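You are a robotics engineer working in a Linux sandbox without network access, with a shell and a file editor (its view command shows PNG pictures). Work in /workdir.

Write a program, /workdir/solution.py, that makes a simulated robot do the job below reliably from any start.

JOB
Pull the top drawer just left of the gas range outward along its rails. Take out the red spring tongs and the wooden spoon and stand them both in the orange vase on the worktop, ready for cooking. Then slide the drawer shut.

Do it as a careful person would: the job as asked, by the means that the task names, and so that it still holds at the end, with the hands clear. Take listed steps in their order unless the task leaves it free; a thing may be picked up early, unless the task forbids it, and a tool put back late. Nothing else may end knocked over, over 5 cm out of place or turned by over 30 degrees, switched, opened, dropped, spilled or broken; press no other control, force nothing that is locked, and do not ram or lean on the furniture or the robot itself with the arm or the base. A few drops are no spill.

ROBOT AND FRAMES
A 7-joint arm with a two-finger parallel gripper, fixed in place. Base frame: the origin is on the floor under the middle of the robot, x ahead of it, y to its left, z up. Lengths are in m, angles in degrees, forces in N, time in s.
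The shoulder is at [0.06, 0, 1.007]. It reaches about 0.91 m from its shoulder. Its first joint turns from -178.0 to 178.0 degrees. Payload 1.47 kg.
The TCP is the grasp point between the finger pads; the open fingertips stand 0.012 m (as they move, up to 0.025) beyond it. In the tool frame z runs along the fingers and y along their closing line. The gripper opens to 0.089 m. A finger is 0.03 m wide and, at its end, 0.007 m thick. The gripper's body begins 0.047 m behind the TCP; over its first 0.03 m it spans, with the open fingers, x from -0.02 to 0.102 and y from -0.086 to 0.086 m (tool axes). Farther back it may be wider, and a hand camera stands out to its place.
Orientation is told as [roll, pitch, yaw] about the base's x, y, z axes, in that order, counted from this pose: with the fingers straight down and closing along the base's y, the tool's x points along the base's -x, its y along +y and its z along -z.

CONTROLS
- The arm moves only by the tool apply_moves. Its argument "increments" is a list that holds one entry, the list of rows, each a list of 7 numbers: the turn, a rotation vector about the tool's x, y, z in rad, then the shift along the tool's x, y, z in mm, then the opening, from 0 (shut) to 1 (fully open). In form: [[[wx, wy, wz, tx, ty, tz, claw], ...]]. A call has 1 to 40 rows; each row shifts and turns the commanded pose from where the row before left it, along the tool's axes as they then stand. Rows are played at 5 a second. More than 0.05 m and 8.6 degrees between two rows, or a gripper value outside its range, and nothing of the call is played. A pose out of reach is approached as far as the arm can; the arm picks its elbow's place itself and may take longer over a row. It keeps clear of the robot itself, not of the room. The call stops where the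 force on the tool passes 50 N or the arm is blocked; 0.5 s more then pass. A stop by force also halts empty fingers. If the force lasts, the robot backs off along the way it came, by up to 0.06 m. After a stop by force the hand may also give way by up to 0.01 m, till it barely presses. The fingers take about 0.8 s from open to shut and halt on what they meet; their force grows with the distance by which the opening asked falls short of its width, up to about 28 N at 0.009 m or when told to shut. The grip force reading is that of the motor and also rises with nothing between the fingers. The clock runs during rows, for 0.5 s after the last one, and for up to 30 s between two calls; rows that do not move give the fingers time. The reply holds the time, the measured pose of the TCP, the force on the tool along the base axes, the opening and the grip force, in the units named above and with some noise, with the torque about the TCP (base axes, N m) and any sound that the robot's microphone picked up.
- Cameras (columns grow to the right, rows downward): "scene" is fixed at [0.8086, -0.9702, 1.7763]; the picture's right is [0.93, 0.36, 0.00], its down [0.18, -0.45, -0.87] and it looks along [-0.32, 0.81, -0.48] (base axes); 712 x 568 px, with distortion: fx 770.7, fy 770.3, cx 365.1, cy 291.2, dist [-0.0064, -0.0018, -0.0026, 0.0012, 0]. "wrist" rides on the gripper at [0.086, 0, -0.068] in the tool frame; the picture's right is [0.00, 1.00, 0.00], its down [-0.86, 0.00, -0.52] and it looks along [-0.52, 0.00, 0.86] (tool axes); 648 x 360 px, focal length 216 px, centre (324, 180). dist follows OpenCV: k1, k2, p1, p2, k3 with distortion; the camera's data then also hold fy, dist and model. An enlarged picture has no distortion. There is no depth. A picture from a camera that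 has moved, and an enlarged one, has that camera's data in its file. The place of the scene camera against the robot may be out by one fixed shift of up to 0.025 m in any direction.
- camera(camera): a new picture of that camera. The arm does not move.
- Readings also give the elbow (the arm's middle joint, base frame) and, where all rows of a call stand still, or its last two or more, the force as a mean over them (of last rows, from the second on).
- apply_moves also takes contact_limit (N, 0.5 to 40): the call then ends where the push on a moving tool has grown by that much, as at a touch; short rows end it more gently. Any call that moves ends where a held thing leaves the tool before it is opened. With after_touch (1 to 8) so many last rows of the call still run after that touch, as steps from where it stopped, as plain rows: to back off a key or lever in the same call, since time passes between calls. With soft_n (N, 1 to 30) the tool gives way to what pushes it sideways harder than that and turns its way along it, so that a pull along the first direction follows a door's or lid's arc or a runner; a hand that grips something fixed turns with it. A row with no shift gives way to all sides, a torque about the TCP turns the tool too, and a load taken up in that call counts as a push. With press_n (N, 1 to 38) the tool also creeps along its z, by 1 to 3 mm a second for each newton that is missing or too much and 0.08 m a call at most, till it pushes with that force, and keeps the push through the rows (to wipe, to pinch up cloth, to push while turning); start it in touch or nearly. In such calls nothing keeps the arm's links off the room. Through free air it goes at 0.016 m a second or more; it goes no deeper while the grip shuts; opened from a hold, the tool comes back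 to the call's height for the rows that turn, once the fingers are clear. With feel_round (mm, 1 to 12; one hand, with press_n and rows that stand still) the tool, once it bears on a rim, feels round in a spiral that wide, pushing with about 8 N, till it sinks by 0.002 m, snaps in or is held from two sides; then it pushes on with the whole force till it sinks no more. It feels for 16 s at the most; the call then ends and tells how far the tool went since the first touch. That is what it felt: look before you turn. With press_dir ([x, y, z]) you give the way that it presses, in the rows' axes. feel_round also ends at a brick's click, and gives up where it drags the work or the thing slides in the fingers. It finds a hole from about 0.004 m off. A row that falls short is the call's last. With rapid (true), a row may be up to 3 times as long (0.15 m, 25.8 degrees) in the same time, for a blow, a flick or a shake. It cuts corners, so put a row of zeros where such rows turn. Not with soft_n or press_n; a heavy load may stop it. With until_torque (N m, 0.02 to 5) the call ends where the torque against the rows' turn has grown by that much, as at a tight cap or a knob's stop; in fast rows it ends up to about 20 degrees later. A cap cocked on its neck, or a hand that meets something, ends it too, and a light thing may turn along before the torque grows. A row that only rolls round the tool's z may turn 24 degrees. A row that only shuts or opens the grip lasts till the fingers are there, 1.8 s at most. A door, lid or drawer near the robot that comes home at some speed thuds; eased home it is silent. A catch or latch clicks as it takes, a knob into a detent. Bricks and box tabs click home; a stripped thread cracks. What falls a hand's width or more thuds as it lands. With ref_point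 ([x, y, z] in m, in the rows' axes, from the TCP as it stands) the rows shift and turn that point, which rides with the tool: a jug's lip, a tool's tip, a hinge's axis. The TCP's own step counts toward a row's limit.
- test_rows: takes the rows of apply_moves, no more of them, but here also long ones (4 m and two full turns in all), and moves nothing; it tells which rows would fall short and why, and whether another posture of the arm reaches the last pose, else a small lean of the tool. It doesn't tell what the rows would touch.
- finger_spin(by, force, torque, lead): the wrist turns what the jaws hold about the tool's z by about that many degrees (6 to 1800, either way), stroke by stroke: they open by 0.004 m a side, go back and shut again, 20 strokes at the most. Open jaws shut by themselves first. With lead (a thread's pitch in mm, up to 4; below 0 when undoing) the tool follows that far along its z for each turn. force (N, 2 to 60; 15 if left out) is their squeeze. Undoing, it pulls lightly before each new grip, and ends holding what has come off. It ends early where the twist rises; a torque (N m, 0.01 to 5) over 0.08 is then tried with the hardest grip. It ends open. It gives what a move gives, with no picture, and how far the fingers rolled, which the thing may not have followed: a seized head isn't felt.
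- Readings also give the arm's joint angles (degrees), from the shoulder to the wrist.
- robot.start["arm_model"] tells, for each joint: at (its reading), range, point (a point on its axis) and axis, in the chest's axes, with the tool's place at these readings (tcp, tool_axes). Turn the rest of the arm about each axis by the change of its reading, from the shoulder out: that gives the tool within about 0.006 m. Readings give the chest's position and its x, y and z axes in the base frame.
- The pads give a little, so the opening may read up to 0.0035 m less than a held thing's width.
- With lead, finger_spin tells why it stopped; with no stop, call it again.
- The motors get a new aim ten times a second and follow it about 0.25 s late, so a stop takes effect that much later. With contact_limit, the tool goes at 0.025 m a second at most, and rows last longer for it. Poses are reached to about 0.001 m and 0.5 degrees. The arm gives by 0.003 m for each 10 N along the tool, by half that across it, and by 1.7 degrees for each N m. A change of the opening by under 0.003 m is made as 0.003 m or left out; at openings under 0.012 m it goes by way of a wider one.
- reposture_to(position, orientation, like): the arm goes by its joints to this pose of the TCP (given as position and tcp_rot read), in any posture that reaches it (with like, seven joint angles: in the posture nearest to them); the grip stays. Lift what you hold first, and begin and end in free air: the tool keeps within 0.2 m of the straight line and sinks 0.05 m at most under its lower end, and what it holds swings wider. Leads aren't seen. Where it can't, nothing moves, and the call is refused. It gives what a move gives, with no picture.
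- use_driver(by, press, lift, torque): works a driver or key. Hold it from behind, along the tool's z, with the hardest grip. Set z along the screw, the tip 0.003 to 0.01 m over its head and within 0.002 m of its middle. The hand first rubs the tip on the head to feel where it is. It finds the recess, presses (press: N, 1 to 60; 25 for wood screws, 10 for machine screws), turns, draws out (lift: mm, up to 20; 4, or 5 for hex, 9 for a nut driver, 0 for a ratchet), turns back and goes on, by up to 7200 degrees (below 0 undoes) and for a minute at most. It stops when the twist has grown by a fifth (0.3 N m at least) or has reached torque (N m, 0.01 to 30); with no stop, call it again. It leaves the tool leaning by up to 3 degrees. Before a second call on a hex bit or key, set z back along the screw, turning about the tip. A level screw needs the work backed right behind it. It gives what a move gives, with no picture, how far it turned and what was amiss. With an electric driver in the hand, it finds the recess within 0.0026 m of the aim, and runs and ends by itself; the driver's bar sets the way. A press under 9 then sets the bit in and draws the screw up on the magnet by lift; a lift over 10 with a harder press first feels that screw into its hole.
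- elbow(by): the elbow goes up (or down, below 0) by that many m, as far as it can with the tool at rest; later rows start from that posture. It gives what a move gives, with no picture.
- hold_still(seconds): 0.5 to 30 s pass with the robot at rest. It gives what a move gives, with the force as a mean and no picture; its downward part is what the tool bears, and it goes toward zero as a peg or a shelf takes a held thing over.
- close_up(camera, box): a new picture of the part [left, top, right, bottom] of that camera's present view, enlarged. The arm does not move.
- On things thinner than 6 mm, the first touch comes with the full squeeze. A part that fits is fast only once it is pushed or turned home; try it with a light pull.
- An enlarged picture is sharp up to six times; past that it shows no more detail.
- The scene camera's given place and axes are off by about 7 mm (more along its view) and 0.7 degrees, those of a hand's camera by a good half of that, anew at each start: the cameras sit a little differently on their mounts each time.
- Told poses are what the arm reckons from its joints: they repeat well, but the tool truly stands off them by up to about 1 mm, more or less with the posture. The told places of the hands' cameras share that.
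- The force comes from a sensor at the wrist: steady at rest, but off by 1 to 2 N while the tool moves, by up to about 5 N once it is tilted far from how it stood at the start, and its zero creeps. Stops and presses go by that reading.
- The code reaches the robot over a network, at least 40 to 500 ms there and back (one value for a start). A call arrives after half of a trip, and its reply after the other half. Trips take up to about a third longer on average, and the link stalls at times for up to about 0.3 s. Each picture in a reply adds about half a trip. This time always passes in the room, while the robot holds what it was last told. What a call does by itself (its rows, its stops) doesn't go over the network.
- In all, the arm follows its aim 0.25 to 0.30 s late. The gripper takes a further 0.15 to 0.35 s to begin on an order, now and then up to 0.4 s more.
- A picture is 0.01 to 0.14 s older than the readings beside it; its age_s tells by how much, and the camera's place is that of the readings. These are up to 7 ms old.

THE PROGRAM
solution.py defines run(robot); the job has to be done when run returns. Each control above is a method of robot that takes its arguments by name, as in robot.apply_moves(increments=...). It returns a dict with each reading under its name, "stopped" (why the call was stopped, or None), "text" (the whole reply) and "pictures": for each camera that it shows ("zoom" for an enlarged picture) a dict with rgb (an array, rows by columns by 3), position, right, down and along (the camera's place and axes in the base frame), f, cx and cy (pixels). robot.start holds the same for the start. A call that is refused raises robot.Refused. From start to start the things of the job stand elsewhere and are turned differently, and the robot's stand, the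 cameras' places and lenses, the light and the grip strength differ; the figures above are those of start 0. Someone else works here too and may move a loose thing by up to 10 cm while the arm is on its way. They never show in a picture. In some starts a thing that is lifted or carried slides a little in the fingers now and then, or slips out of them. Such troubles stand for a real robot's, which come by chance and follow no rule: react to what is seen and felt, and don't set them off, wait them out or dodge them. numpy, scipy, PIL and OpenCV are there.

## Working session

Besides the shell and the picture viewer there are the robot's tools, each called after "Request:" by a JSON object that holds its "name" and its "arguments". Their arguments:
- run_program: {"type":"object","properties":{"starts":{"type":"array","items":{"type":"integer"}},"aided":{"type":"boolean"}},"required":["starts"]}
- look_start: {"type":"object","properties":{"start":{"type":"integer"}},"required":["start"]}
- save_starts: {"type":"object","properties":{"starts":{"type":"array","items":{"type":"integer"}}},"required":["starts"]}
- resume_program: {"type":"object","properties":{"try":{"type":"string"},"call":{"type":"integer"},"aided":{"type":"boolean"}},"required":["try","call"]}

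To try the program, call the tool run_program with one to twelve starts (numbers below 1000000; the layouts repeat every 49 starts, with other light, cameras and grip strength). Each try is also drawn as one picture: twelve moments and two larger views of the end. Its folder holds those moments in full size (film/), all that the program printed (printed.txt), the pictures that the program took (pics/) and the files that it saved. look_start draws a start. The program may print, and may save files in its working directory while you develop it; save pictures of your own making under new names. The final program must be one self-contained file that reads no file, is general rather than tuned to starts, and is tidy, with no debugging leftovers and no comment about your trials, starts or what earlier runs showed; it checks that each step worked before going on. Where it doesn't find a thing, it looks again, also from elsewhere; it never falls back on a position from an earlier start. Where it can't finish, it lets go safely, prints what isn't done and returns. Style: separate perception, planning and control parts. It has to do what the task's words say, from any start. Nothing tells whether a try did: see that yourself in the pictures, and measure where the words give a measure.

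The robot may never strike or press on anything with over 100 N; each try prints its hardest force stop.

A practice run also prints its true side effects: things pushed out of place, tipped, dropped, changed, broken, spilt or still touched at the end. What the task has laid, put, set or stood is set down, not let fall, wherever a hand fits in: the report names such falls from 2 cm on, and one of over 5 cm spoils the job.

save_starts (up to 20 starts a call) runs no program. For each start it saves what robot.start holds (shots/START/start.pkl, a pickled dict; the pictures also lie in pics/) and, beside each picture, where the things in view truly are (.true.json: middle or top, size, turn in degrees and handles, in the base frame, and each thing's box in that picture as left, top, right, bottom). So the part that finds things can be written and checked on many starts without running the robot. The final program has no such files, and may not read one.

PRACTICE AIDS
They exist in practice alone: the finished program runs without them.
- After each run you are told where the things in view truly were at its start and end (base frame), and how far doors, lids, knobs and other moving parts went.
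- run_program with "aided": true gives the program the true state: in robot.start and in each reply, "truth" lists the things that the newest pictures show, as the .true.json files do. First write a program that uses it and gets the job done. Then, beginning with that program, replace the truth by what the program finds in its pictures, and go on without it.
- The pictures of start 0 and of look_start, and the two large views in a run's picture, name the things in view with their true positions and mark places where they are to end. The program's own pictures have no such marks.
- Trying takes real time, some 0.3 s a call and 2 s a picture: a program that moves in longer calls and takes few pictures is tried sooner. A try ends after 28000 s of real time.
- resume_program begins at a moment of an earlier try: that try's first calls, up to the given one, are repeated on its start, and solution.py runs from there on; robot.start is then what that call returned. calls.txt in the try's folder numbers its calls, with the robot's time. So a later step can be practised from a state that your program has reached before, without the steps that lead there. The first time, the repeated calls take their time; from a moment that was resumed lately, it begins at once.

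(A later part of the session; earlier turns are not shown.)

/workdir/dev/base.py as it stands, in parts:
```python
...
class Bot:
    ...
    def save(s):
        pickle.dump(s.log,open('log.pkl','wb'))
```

```bash
cd /workdir; mkdir -p /tmp/v; python3 - <<'E'
from PIL import Image, ImageDraw
S=[257920, 674528, 797767, 964187, 224691, 753425, 875786, 215998, 406640, 583006, 424764, 191809]
W=Image.new('RGB',(4*500,3*400))
for i,s in enumerate(S):
    im=Image.open(f'runs/025_start{s}/film.png').convert('RGB').crop((70,600,570,1000))
    ImageDraw.Draw(im).text((5,5),str(s),fill='cyan')
    W.paste(im,(500*(i%4),400*(i//4)))
W.save('/tmp/v/ends025.png')
E
cut -c1-110 runs/025_start964187/calls.txt | sed -n 1,180p | awk '{printf "%s | ", $0} NR%3==0{print ""}' | cut -c1-260; ls runs/025_start964187/pics | grep png | tr '\n' ' '
```

```text
1 0.2 s camera | 2 0.9 s camera | 3 3.6 s apply_moves | 
4 6.1 s reposture_to | 5 6.5 s camera | 6 9.6 s reposture_to | 
7 11.8 s reposture_to | 8 14.0 s reposture_to | 9 16.2 s reposture_to | 
10 16.6 s camera | 11 19.8 s reposture_to | 12 20.2 s camera | 
13 21.2 s camera | 14 23.7 s apply_moves | 15 26.0 s reposture_to | 
16 28.2 s reposture_to | 17 29.8 s reposture_to | 18 31.4 s apply_moves | 
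19 33.5 s apply_moves | 20 35.4 s apply_moves | 21 39.6 s apply_moves | 
22 41.5 s apply_moves | 23 43.1 s apply_moves | 24 43.6 s close_up | 
25 45.9 s apply_moves | 26 48.6 s reposture_to | 27 49.9 s reposture_to | 
28 52.1 s reposture_to | 29 52.5 s camera | 30 65.8 s apply_moves | 
31 67.8 s reposture_to | 32 68.2 s camera | 33 74.7 s apply_moves | 
34 75.0 s camera | 35 78.4 s apply_moves | 36 79.5 s apply_moves | 
37 81.7 s apply_moves | 38 102.9 s apply_moves | 39 105.5 s reposture_to | 
40 107.3 s reposture_to | 41 109.2 s reposture_to | 42 112.3 s reposture_to | 
43 112.7 s close_up | 44 115.2 s apply_moves | 45 115.7 s close_up | 
46 116.5 s camera | 47 128.2 s apply_moves | 48 128.7 s close_up | 
49 129.3 s camera | 50 132.5 s apply_moves | 51 135.1 s apply_moves | 
52 137.2 s apply_moves | 53 138.9 s reposture_to | 54 140.7 s reposture_to | 
55 141.1 s close_up | 56 141.8 s camera | 57 145.3 s close_up | 
58 146.9 s apply_moves | 59 148.9 s reposture_to | 60 150.9 s reposture_to | 
61 151.3 s camera | 62 162.2 s apply_moves | 63 164.3 s reposture_to | 
64 164.8 s camera | 65 171.2 s apply_moves | 66 171.7 s camera | 
67 175.0 s apply_moves | 68 176.2 s apply_moves | 69 177.9 s apply_moves | 
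70 196.6 s apply_moves | 71 198.9 s reposture_to | 72 203.2 s apply_moves | 
73 206.0 s apply_moves | 74 207.6 s apply_moves | 75 210.9 s apply_moves | 
76 211.3 s close_up | 77 213.7 s apply_moves | 78 216.2 s reposture_to | 
79 216.6 s camera | 80 232.6 s apply_moves | 81 234.9 s reposture_to | 
82 237.2 s reposture_to | 83 237.7 s camera | 84 241.7 s apply_moves | 
85 242.1 s camera | 86 245.4 s apply_moves | 87 246.5 s apply_moves | 
88 248.3 s apply_moves | 89 254.3 s apply_moves | 90 255.8 s apply_moves | 
91 259.2 s apply_moves | 92 259.6 s close_up | 93 261.9 s apply_moves | 
94 264.1 s reposture_to | 95 264.5 s camera | 96 277.0 s apply_moves | 
97 278.8 s reposture_to | 98 279.2 s camera | 99 283.2 s apply_moves | 
100 283.6 s camera | 101 286.9 s apply_moves | 102 288.1 s apply_moves | 
103 289.8 s apply_moves | 104 295.5 s apply_moves | 105 298.0 s reposture_to | 
106 300.4 s reposture_to | 107 300.8 s close_up | 108 303.4 s apply_moves | 
109 303.8 s close_up | 110 304.6 s camera | 111 307.7 s apply_moves | 
112 315.3 s reposture_to | 113 315.7 s close_up | 114 318.2 s apply_moves | 
115 318.6 s close_up | 116 319.5 s camera | 117 327.6 s apply_moves | 
118 328.7 s apply_moves | 119 331.0 s apply_moves | 120 332.1 s apply_moves | 
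121 334.1 s apply_moves | 122 335.2 s apply_moves | 123 336.8 s apply_moves | 
124 337.9 s apply_moves | 125 338.3 s close_up | 126 339.0 s camera | 
127 344.4 s apply_moves | 128 352.9 s reposture_to | 129 353.2 s close_up | 
130 355.8 s apply_moves | 131 356.2 s close_up | 132 357.0 s camera | 
133 360.1 s apply_moves | 134 368.2 s reposture_to | 135 370.6 s reposture_to | 
136 372.9 s reposture_to | 137 375.3 s reposture_to | 138 375.7 s close_up | 
139 378.2 s apply_moves | 140 378.6 s close_up | 141 379.5 s camera | 
142 388.8 s apply_moves | 143 389.9 s apply_moves | 144 391.6 s apply_moves | 
145 392.8 s apply_moves | 146 395.1 s apply_moves | 147 397.0 s apply_moves | 
148 398.7 s apply_moves | 149 399.1 s close_up | 150 399.8 s camera | 
151 403.2 s apply_moves | 152 404.5 s apply_moves | 153 406.9 s apply_moves | 
154 409.0 s apply_moves | 155 410.1 s apply_moves | 156 412.1 s reposture_to | 
157 414.1 s reposture_to | 158 414.5 s close_up | 159 415.2 s camera | 
160 422.7 s apply_moves | 161 424.7 s reposture_to | 162 426.6 s reposture_to | 
163 428.3 s reposture_to | 164 429.9 s reposture_to | 165 431.2 s apply_moves | 
166 433.4 s apply_moves | 167 435.1 s apply_moves | 168 439.1 s apply_moves | 
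169 441.4 s apply_moves | 170 442.9 s apply_moves | 171 444.7 s apply_moves | 
172 446.2 s apply_moves | 173 448.1 s reposture_to | 174 450.6 s reposture_to | 
000_scene.png 000_wrist.png 001_scene.png 002_wrist.png 006_wrist.png 012_wrist.png 015_wrist.png 016_scene.png 030_zoom.png 037_wrist.png 041_wrist.png 044_wrist.png 056_zoom.png 059_zoom.png 060_wrist.png 063_zoom.png 064_wrist.png 071_zoom.png 072_wrist.png 073_zoom.png 078_wrist.png 082_wrist.png 085_wrist.png 097_zoom.png 100_wrist.png 105_wrist.png 107_wrist.png 116_zoom.png 119_wrist.png 123_wrist.png 125_wrist.png 133_zoom.png 135_zoom.png 136_wrist.png 140_zoom.png 142_zoom.png 143_wrist.png 153_zoom.png 154_wrist.png 158_zoom.png 160_zoom.png 161_wrist.png 168_zoom.png 170_zoom.png 171_wrist.png 180_zoom.png 181_wrist.png 190_zoom.png 191_wrist.png 
```

View /tmp/v/ends025.png

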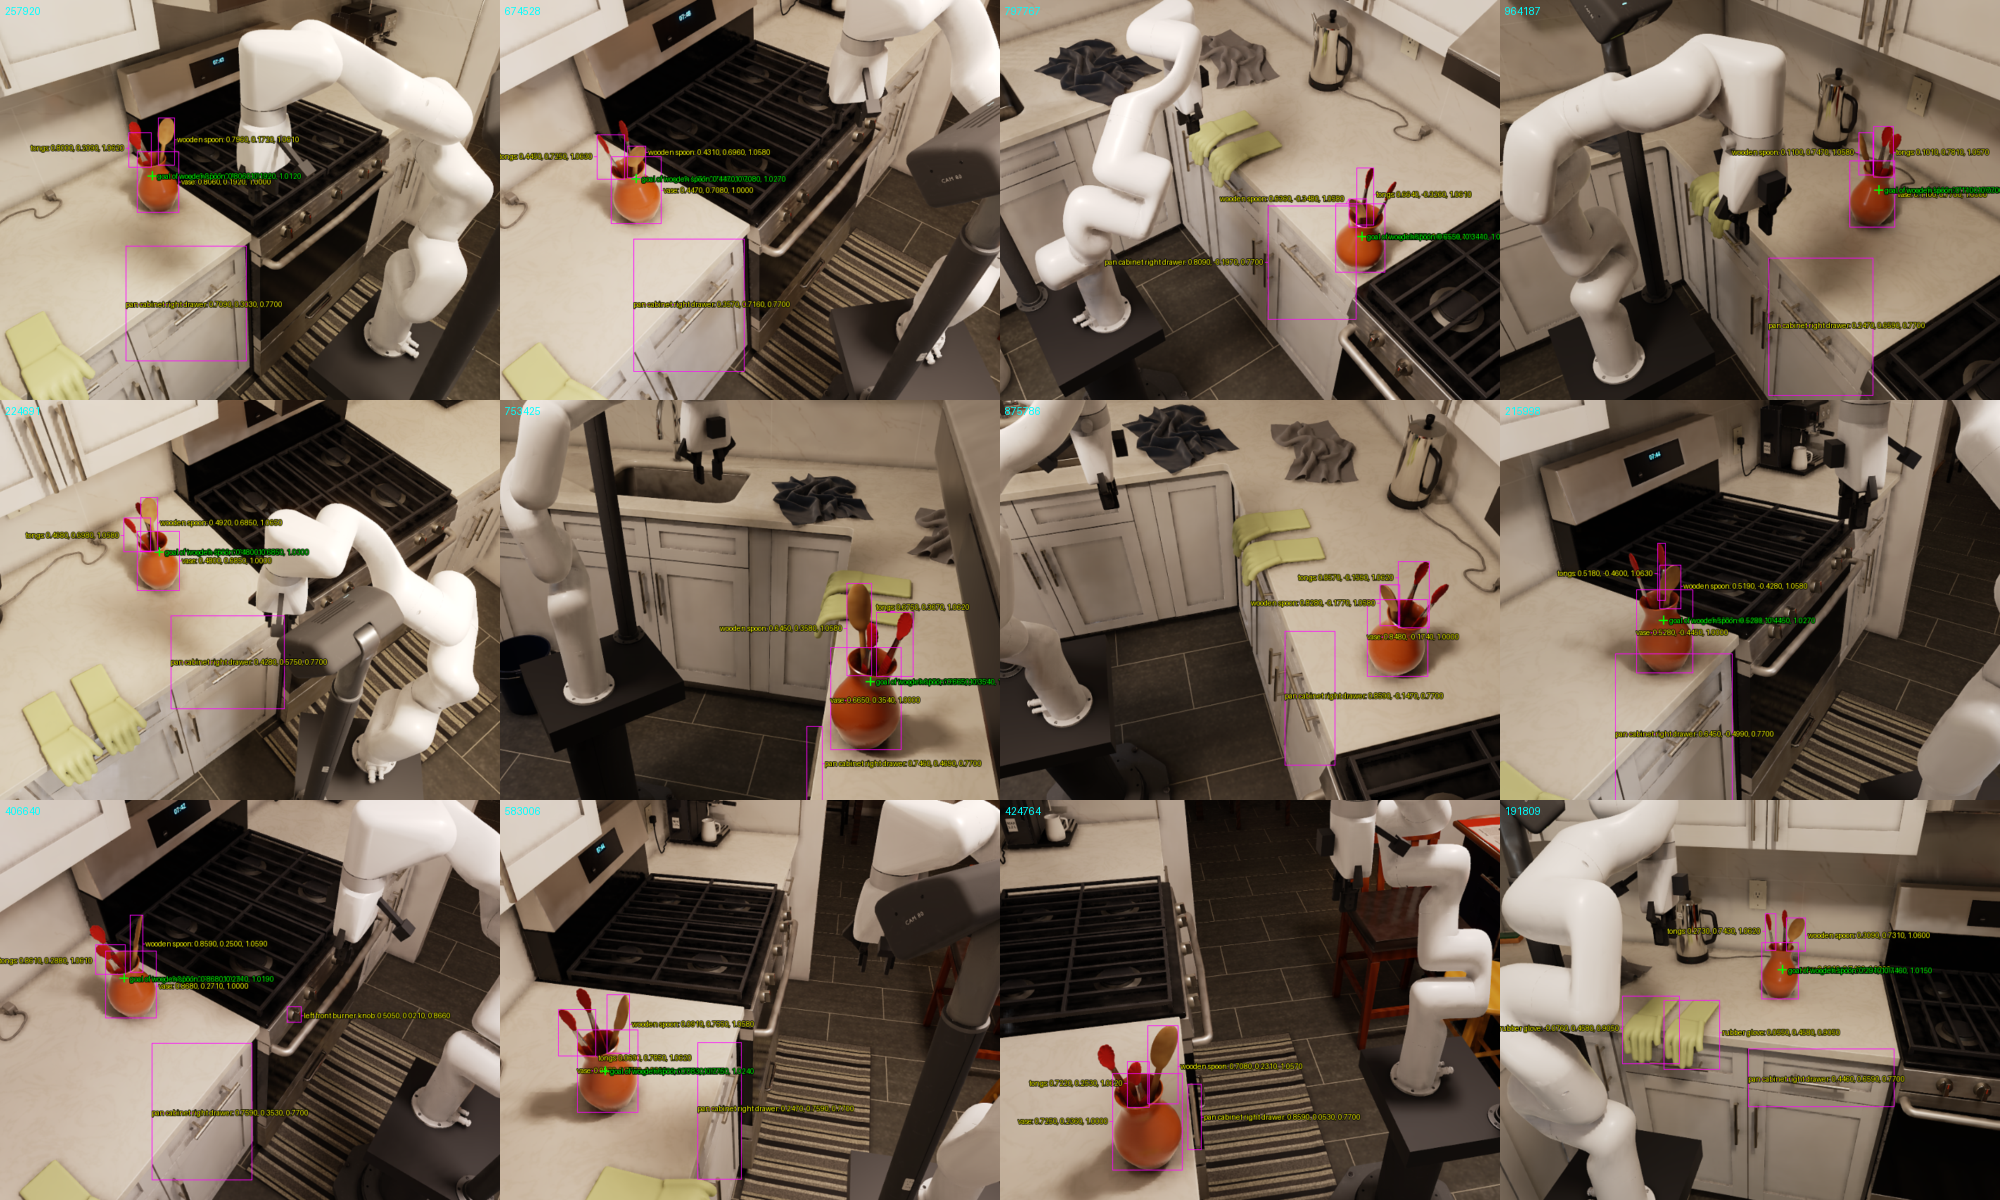

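```bash
cd /workdir; python3 - <<'E'
from PIL import Image, ImageDraw
N=['056','063','071','133','135','142','153','158','160','170','180','190']
W=Image.new('RGB',(6*330,2*420))
for i,n in enumerate(N):
    im=Image.open(f'runs/025_start964187/pics/{n}_zoom.png').convert('RGB')
    w,h=im.size; im=im.crop((int(w*.25),int(h*.18),int(w*.8),int(h*.92))).resize((330,420))
    d=ImageDraw.Draw(im); d.text((5,5),n,fill='cyan'); d.line((150,250,150,420),fill='cyan')
    W.paste(im,(330*(i%6),420*(i//6)))
W.save('/tmp/v/z.png')
E
```

```text
(no output)
```

View /tmp/v/z.png

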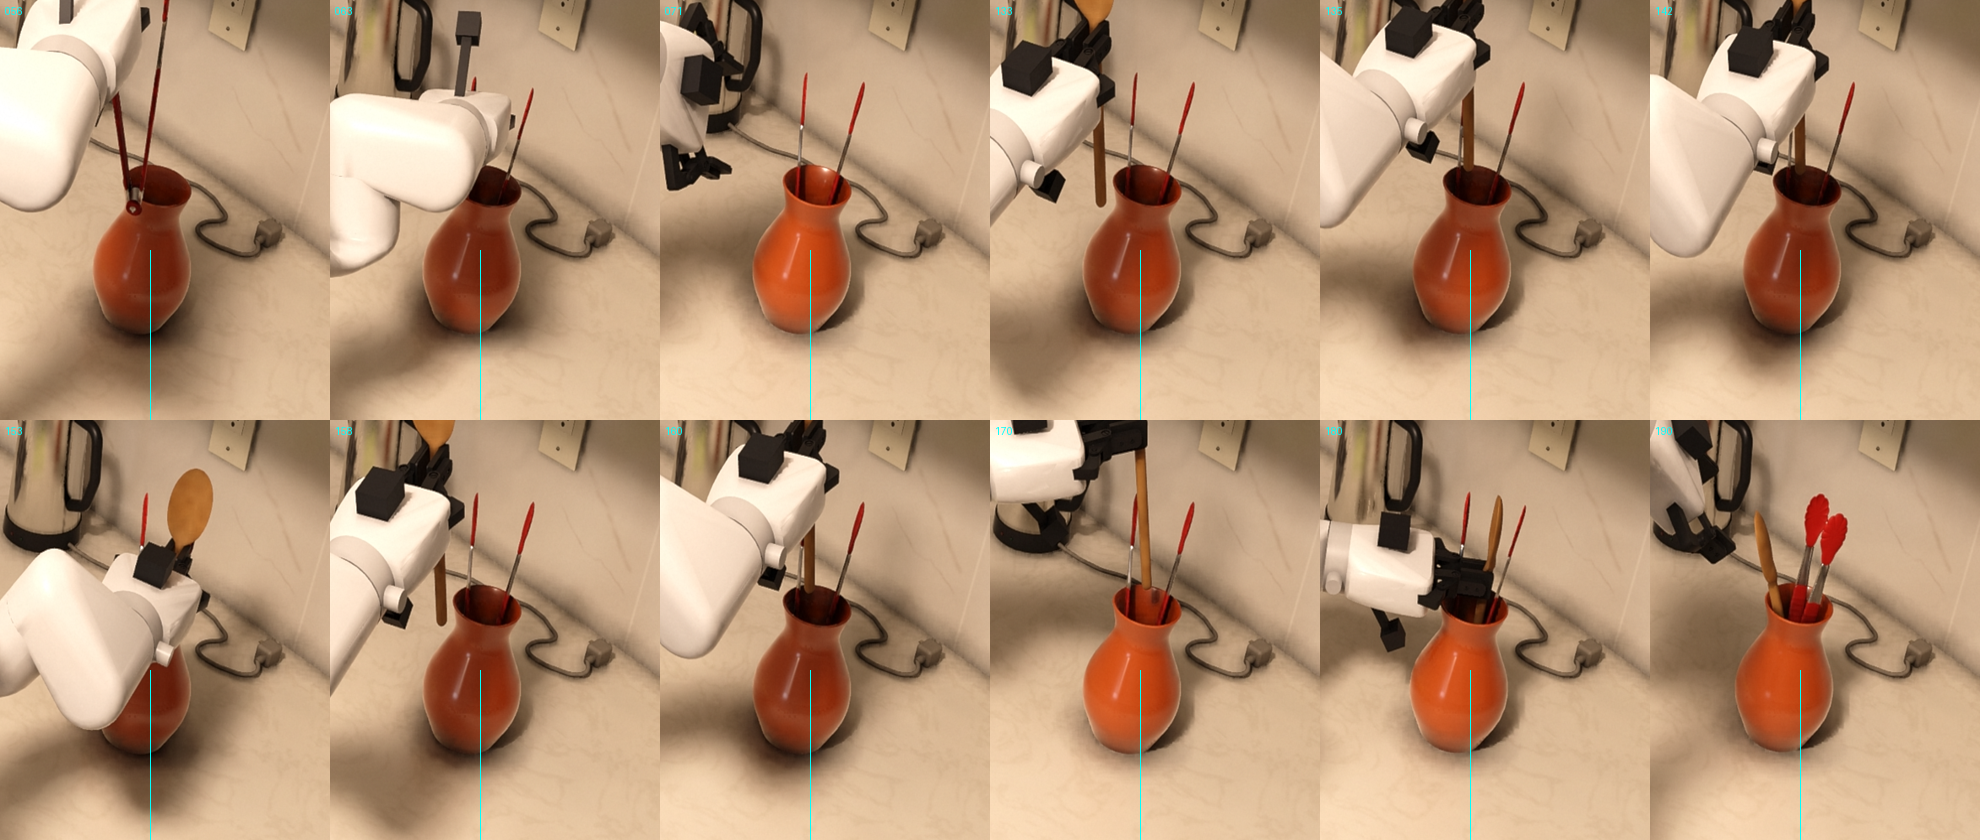

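```bash
cd /workdir; cmp solution.py runs/025_start191809/solution.py && echo "same as tested"; sed -n 1,22p solution.py; grep -n "^# " solution.py; echo ---; grep -n -i -E "truth|pickle|debug|todo|trial|layout|start [0-9]|np\.load|imread|imwrite|savez|time\.sleep|\bopen\(" solution.py; echo ---; grep -n "print(" solution.py; python3 dev/lint.py; for d in runs/025_*; do grep -h -i -E "fell|fall|thud|drop" $d/printed.txt; done
```

```text
same as tested
"""Opens the drawer left of the range, stands the tongs and the wooden spoon in the vase, and shuts the drawer.

The file goes from geometry and models through perception and planning to control.
"""

import warnings
from copy import deepcopy
from functools import cached_property, lru_cache, partial
from itertools import islice, product
from typing import NamedTuple

import cv2
import numpy as np
from scipy import ndimage
from scipy.optimize import least_squares
from scipy.spatial.transform import Rotation


# ======================================================================
# Geometry
# ======================================================================

19:# ======================================================================
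20:# Geometry
21:# ======================================================================
142:# ======================================================================
143:# Models of the robot and the kitchen
144:# ======================================================================
152:# Shapes of the links, from the shoulder, with all joints at zero.
286:# The kitchen's furniture is told in its own axes: u into the worktop, v to the left and z up,
287:# from the point on the floor under the middle of the shut drawer's handle.
447:# ======================================================================
448:# Perception: pictures
449:# ======================================================================
676:# ======================================================================
677:# Perception: the vase, the worktop and the drawer
678:# ======================================================================
816:# ======================================================================
817:# Perception: the utensils
818:# ======================================================================
1147:# ======================================================================
1148:# Planning: clear postures and ways
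1149:# ======================================================================
1380:# A lookout is a list of places for the hand camera and a list of points for it to show, in the kitchen's axes.
1423:# ======================================================================
1424:# Planning: the drawer
1425:# ======================================================================
1510:# ======================================================================
1511:# Planning: the utensils
1512:# ======================================================================
2035:# ======================================================================
2036:# Control: the hand and the cameras
2037:# ======================================================================
2159:# ======================================================================
2160:# Control: the job
2161:# ======================================================================
---
458:        trials = best + np.stack(np.meshgrid(*axes), -1).reshape(-1, len(steps))
459:        scores = np.concatenate([score(part) for part in np.array_split(trials, len(trials) // 500 + 1)])
460:        best, steps, reach = trials[np.argmax(scores)], steps / 2.5, np.minimum(reach, 2)
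745:def on_trial(places, points):
746:    """Points told in the kitchen's axes, for each of the kitchen's trial places (x, y and angle)."""
754:    """How well each trial place explains the light worktop and cupboards beside the dark range and floor."""
759:        values, shown = view.sample(image, on_trial(places, points))
761:    front, end = np.split(contrast(view, image, on_trial(places, WORKTOP_OUTLINE.flanks(reach)))[0], 2, -1)
762:    cupboards = contrast(view, image, on_trial(places, CUPBOARD_OUTLINE.flanks(1.5 * reach)))[0]
796:        return contrast(view, image, on_trial(places, WORKTOP_OUTLINE.flanks(reach)))[0]
1118:    trials = np.array([(*neck, *foot, rise, facing) for neck, foot, rise, facing
1121:                                   for part in np.array_split(trials, len(trials) // 400)], 1)
1125:    starts = [trial + matcher.fit(lambda numbers: posing(trial + numbers), steps, steps, 0.1, 1)
1126:              for trial in trials[np.argsort(0.3 * shown - clear)[:4]]]
---
2207:            print("The arm stays where it is:", mishap)
2356:                print("The drawer:", mishap)
2425:                print(f"The {kind.name}: {mishap}")
2546:                print(f"The {thing.kind.name}: {mishap}")
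2662:    print("Not done: " + "; ".join(undone.values()) if undone
long route 33
```

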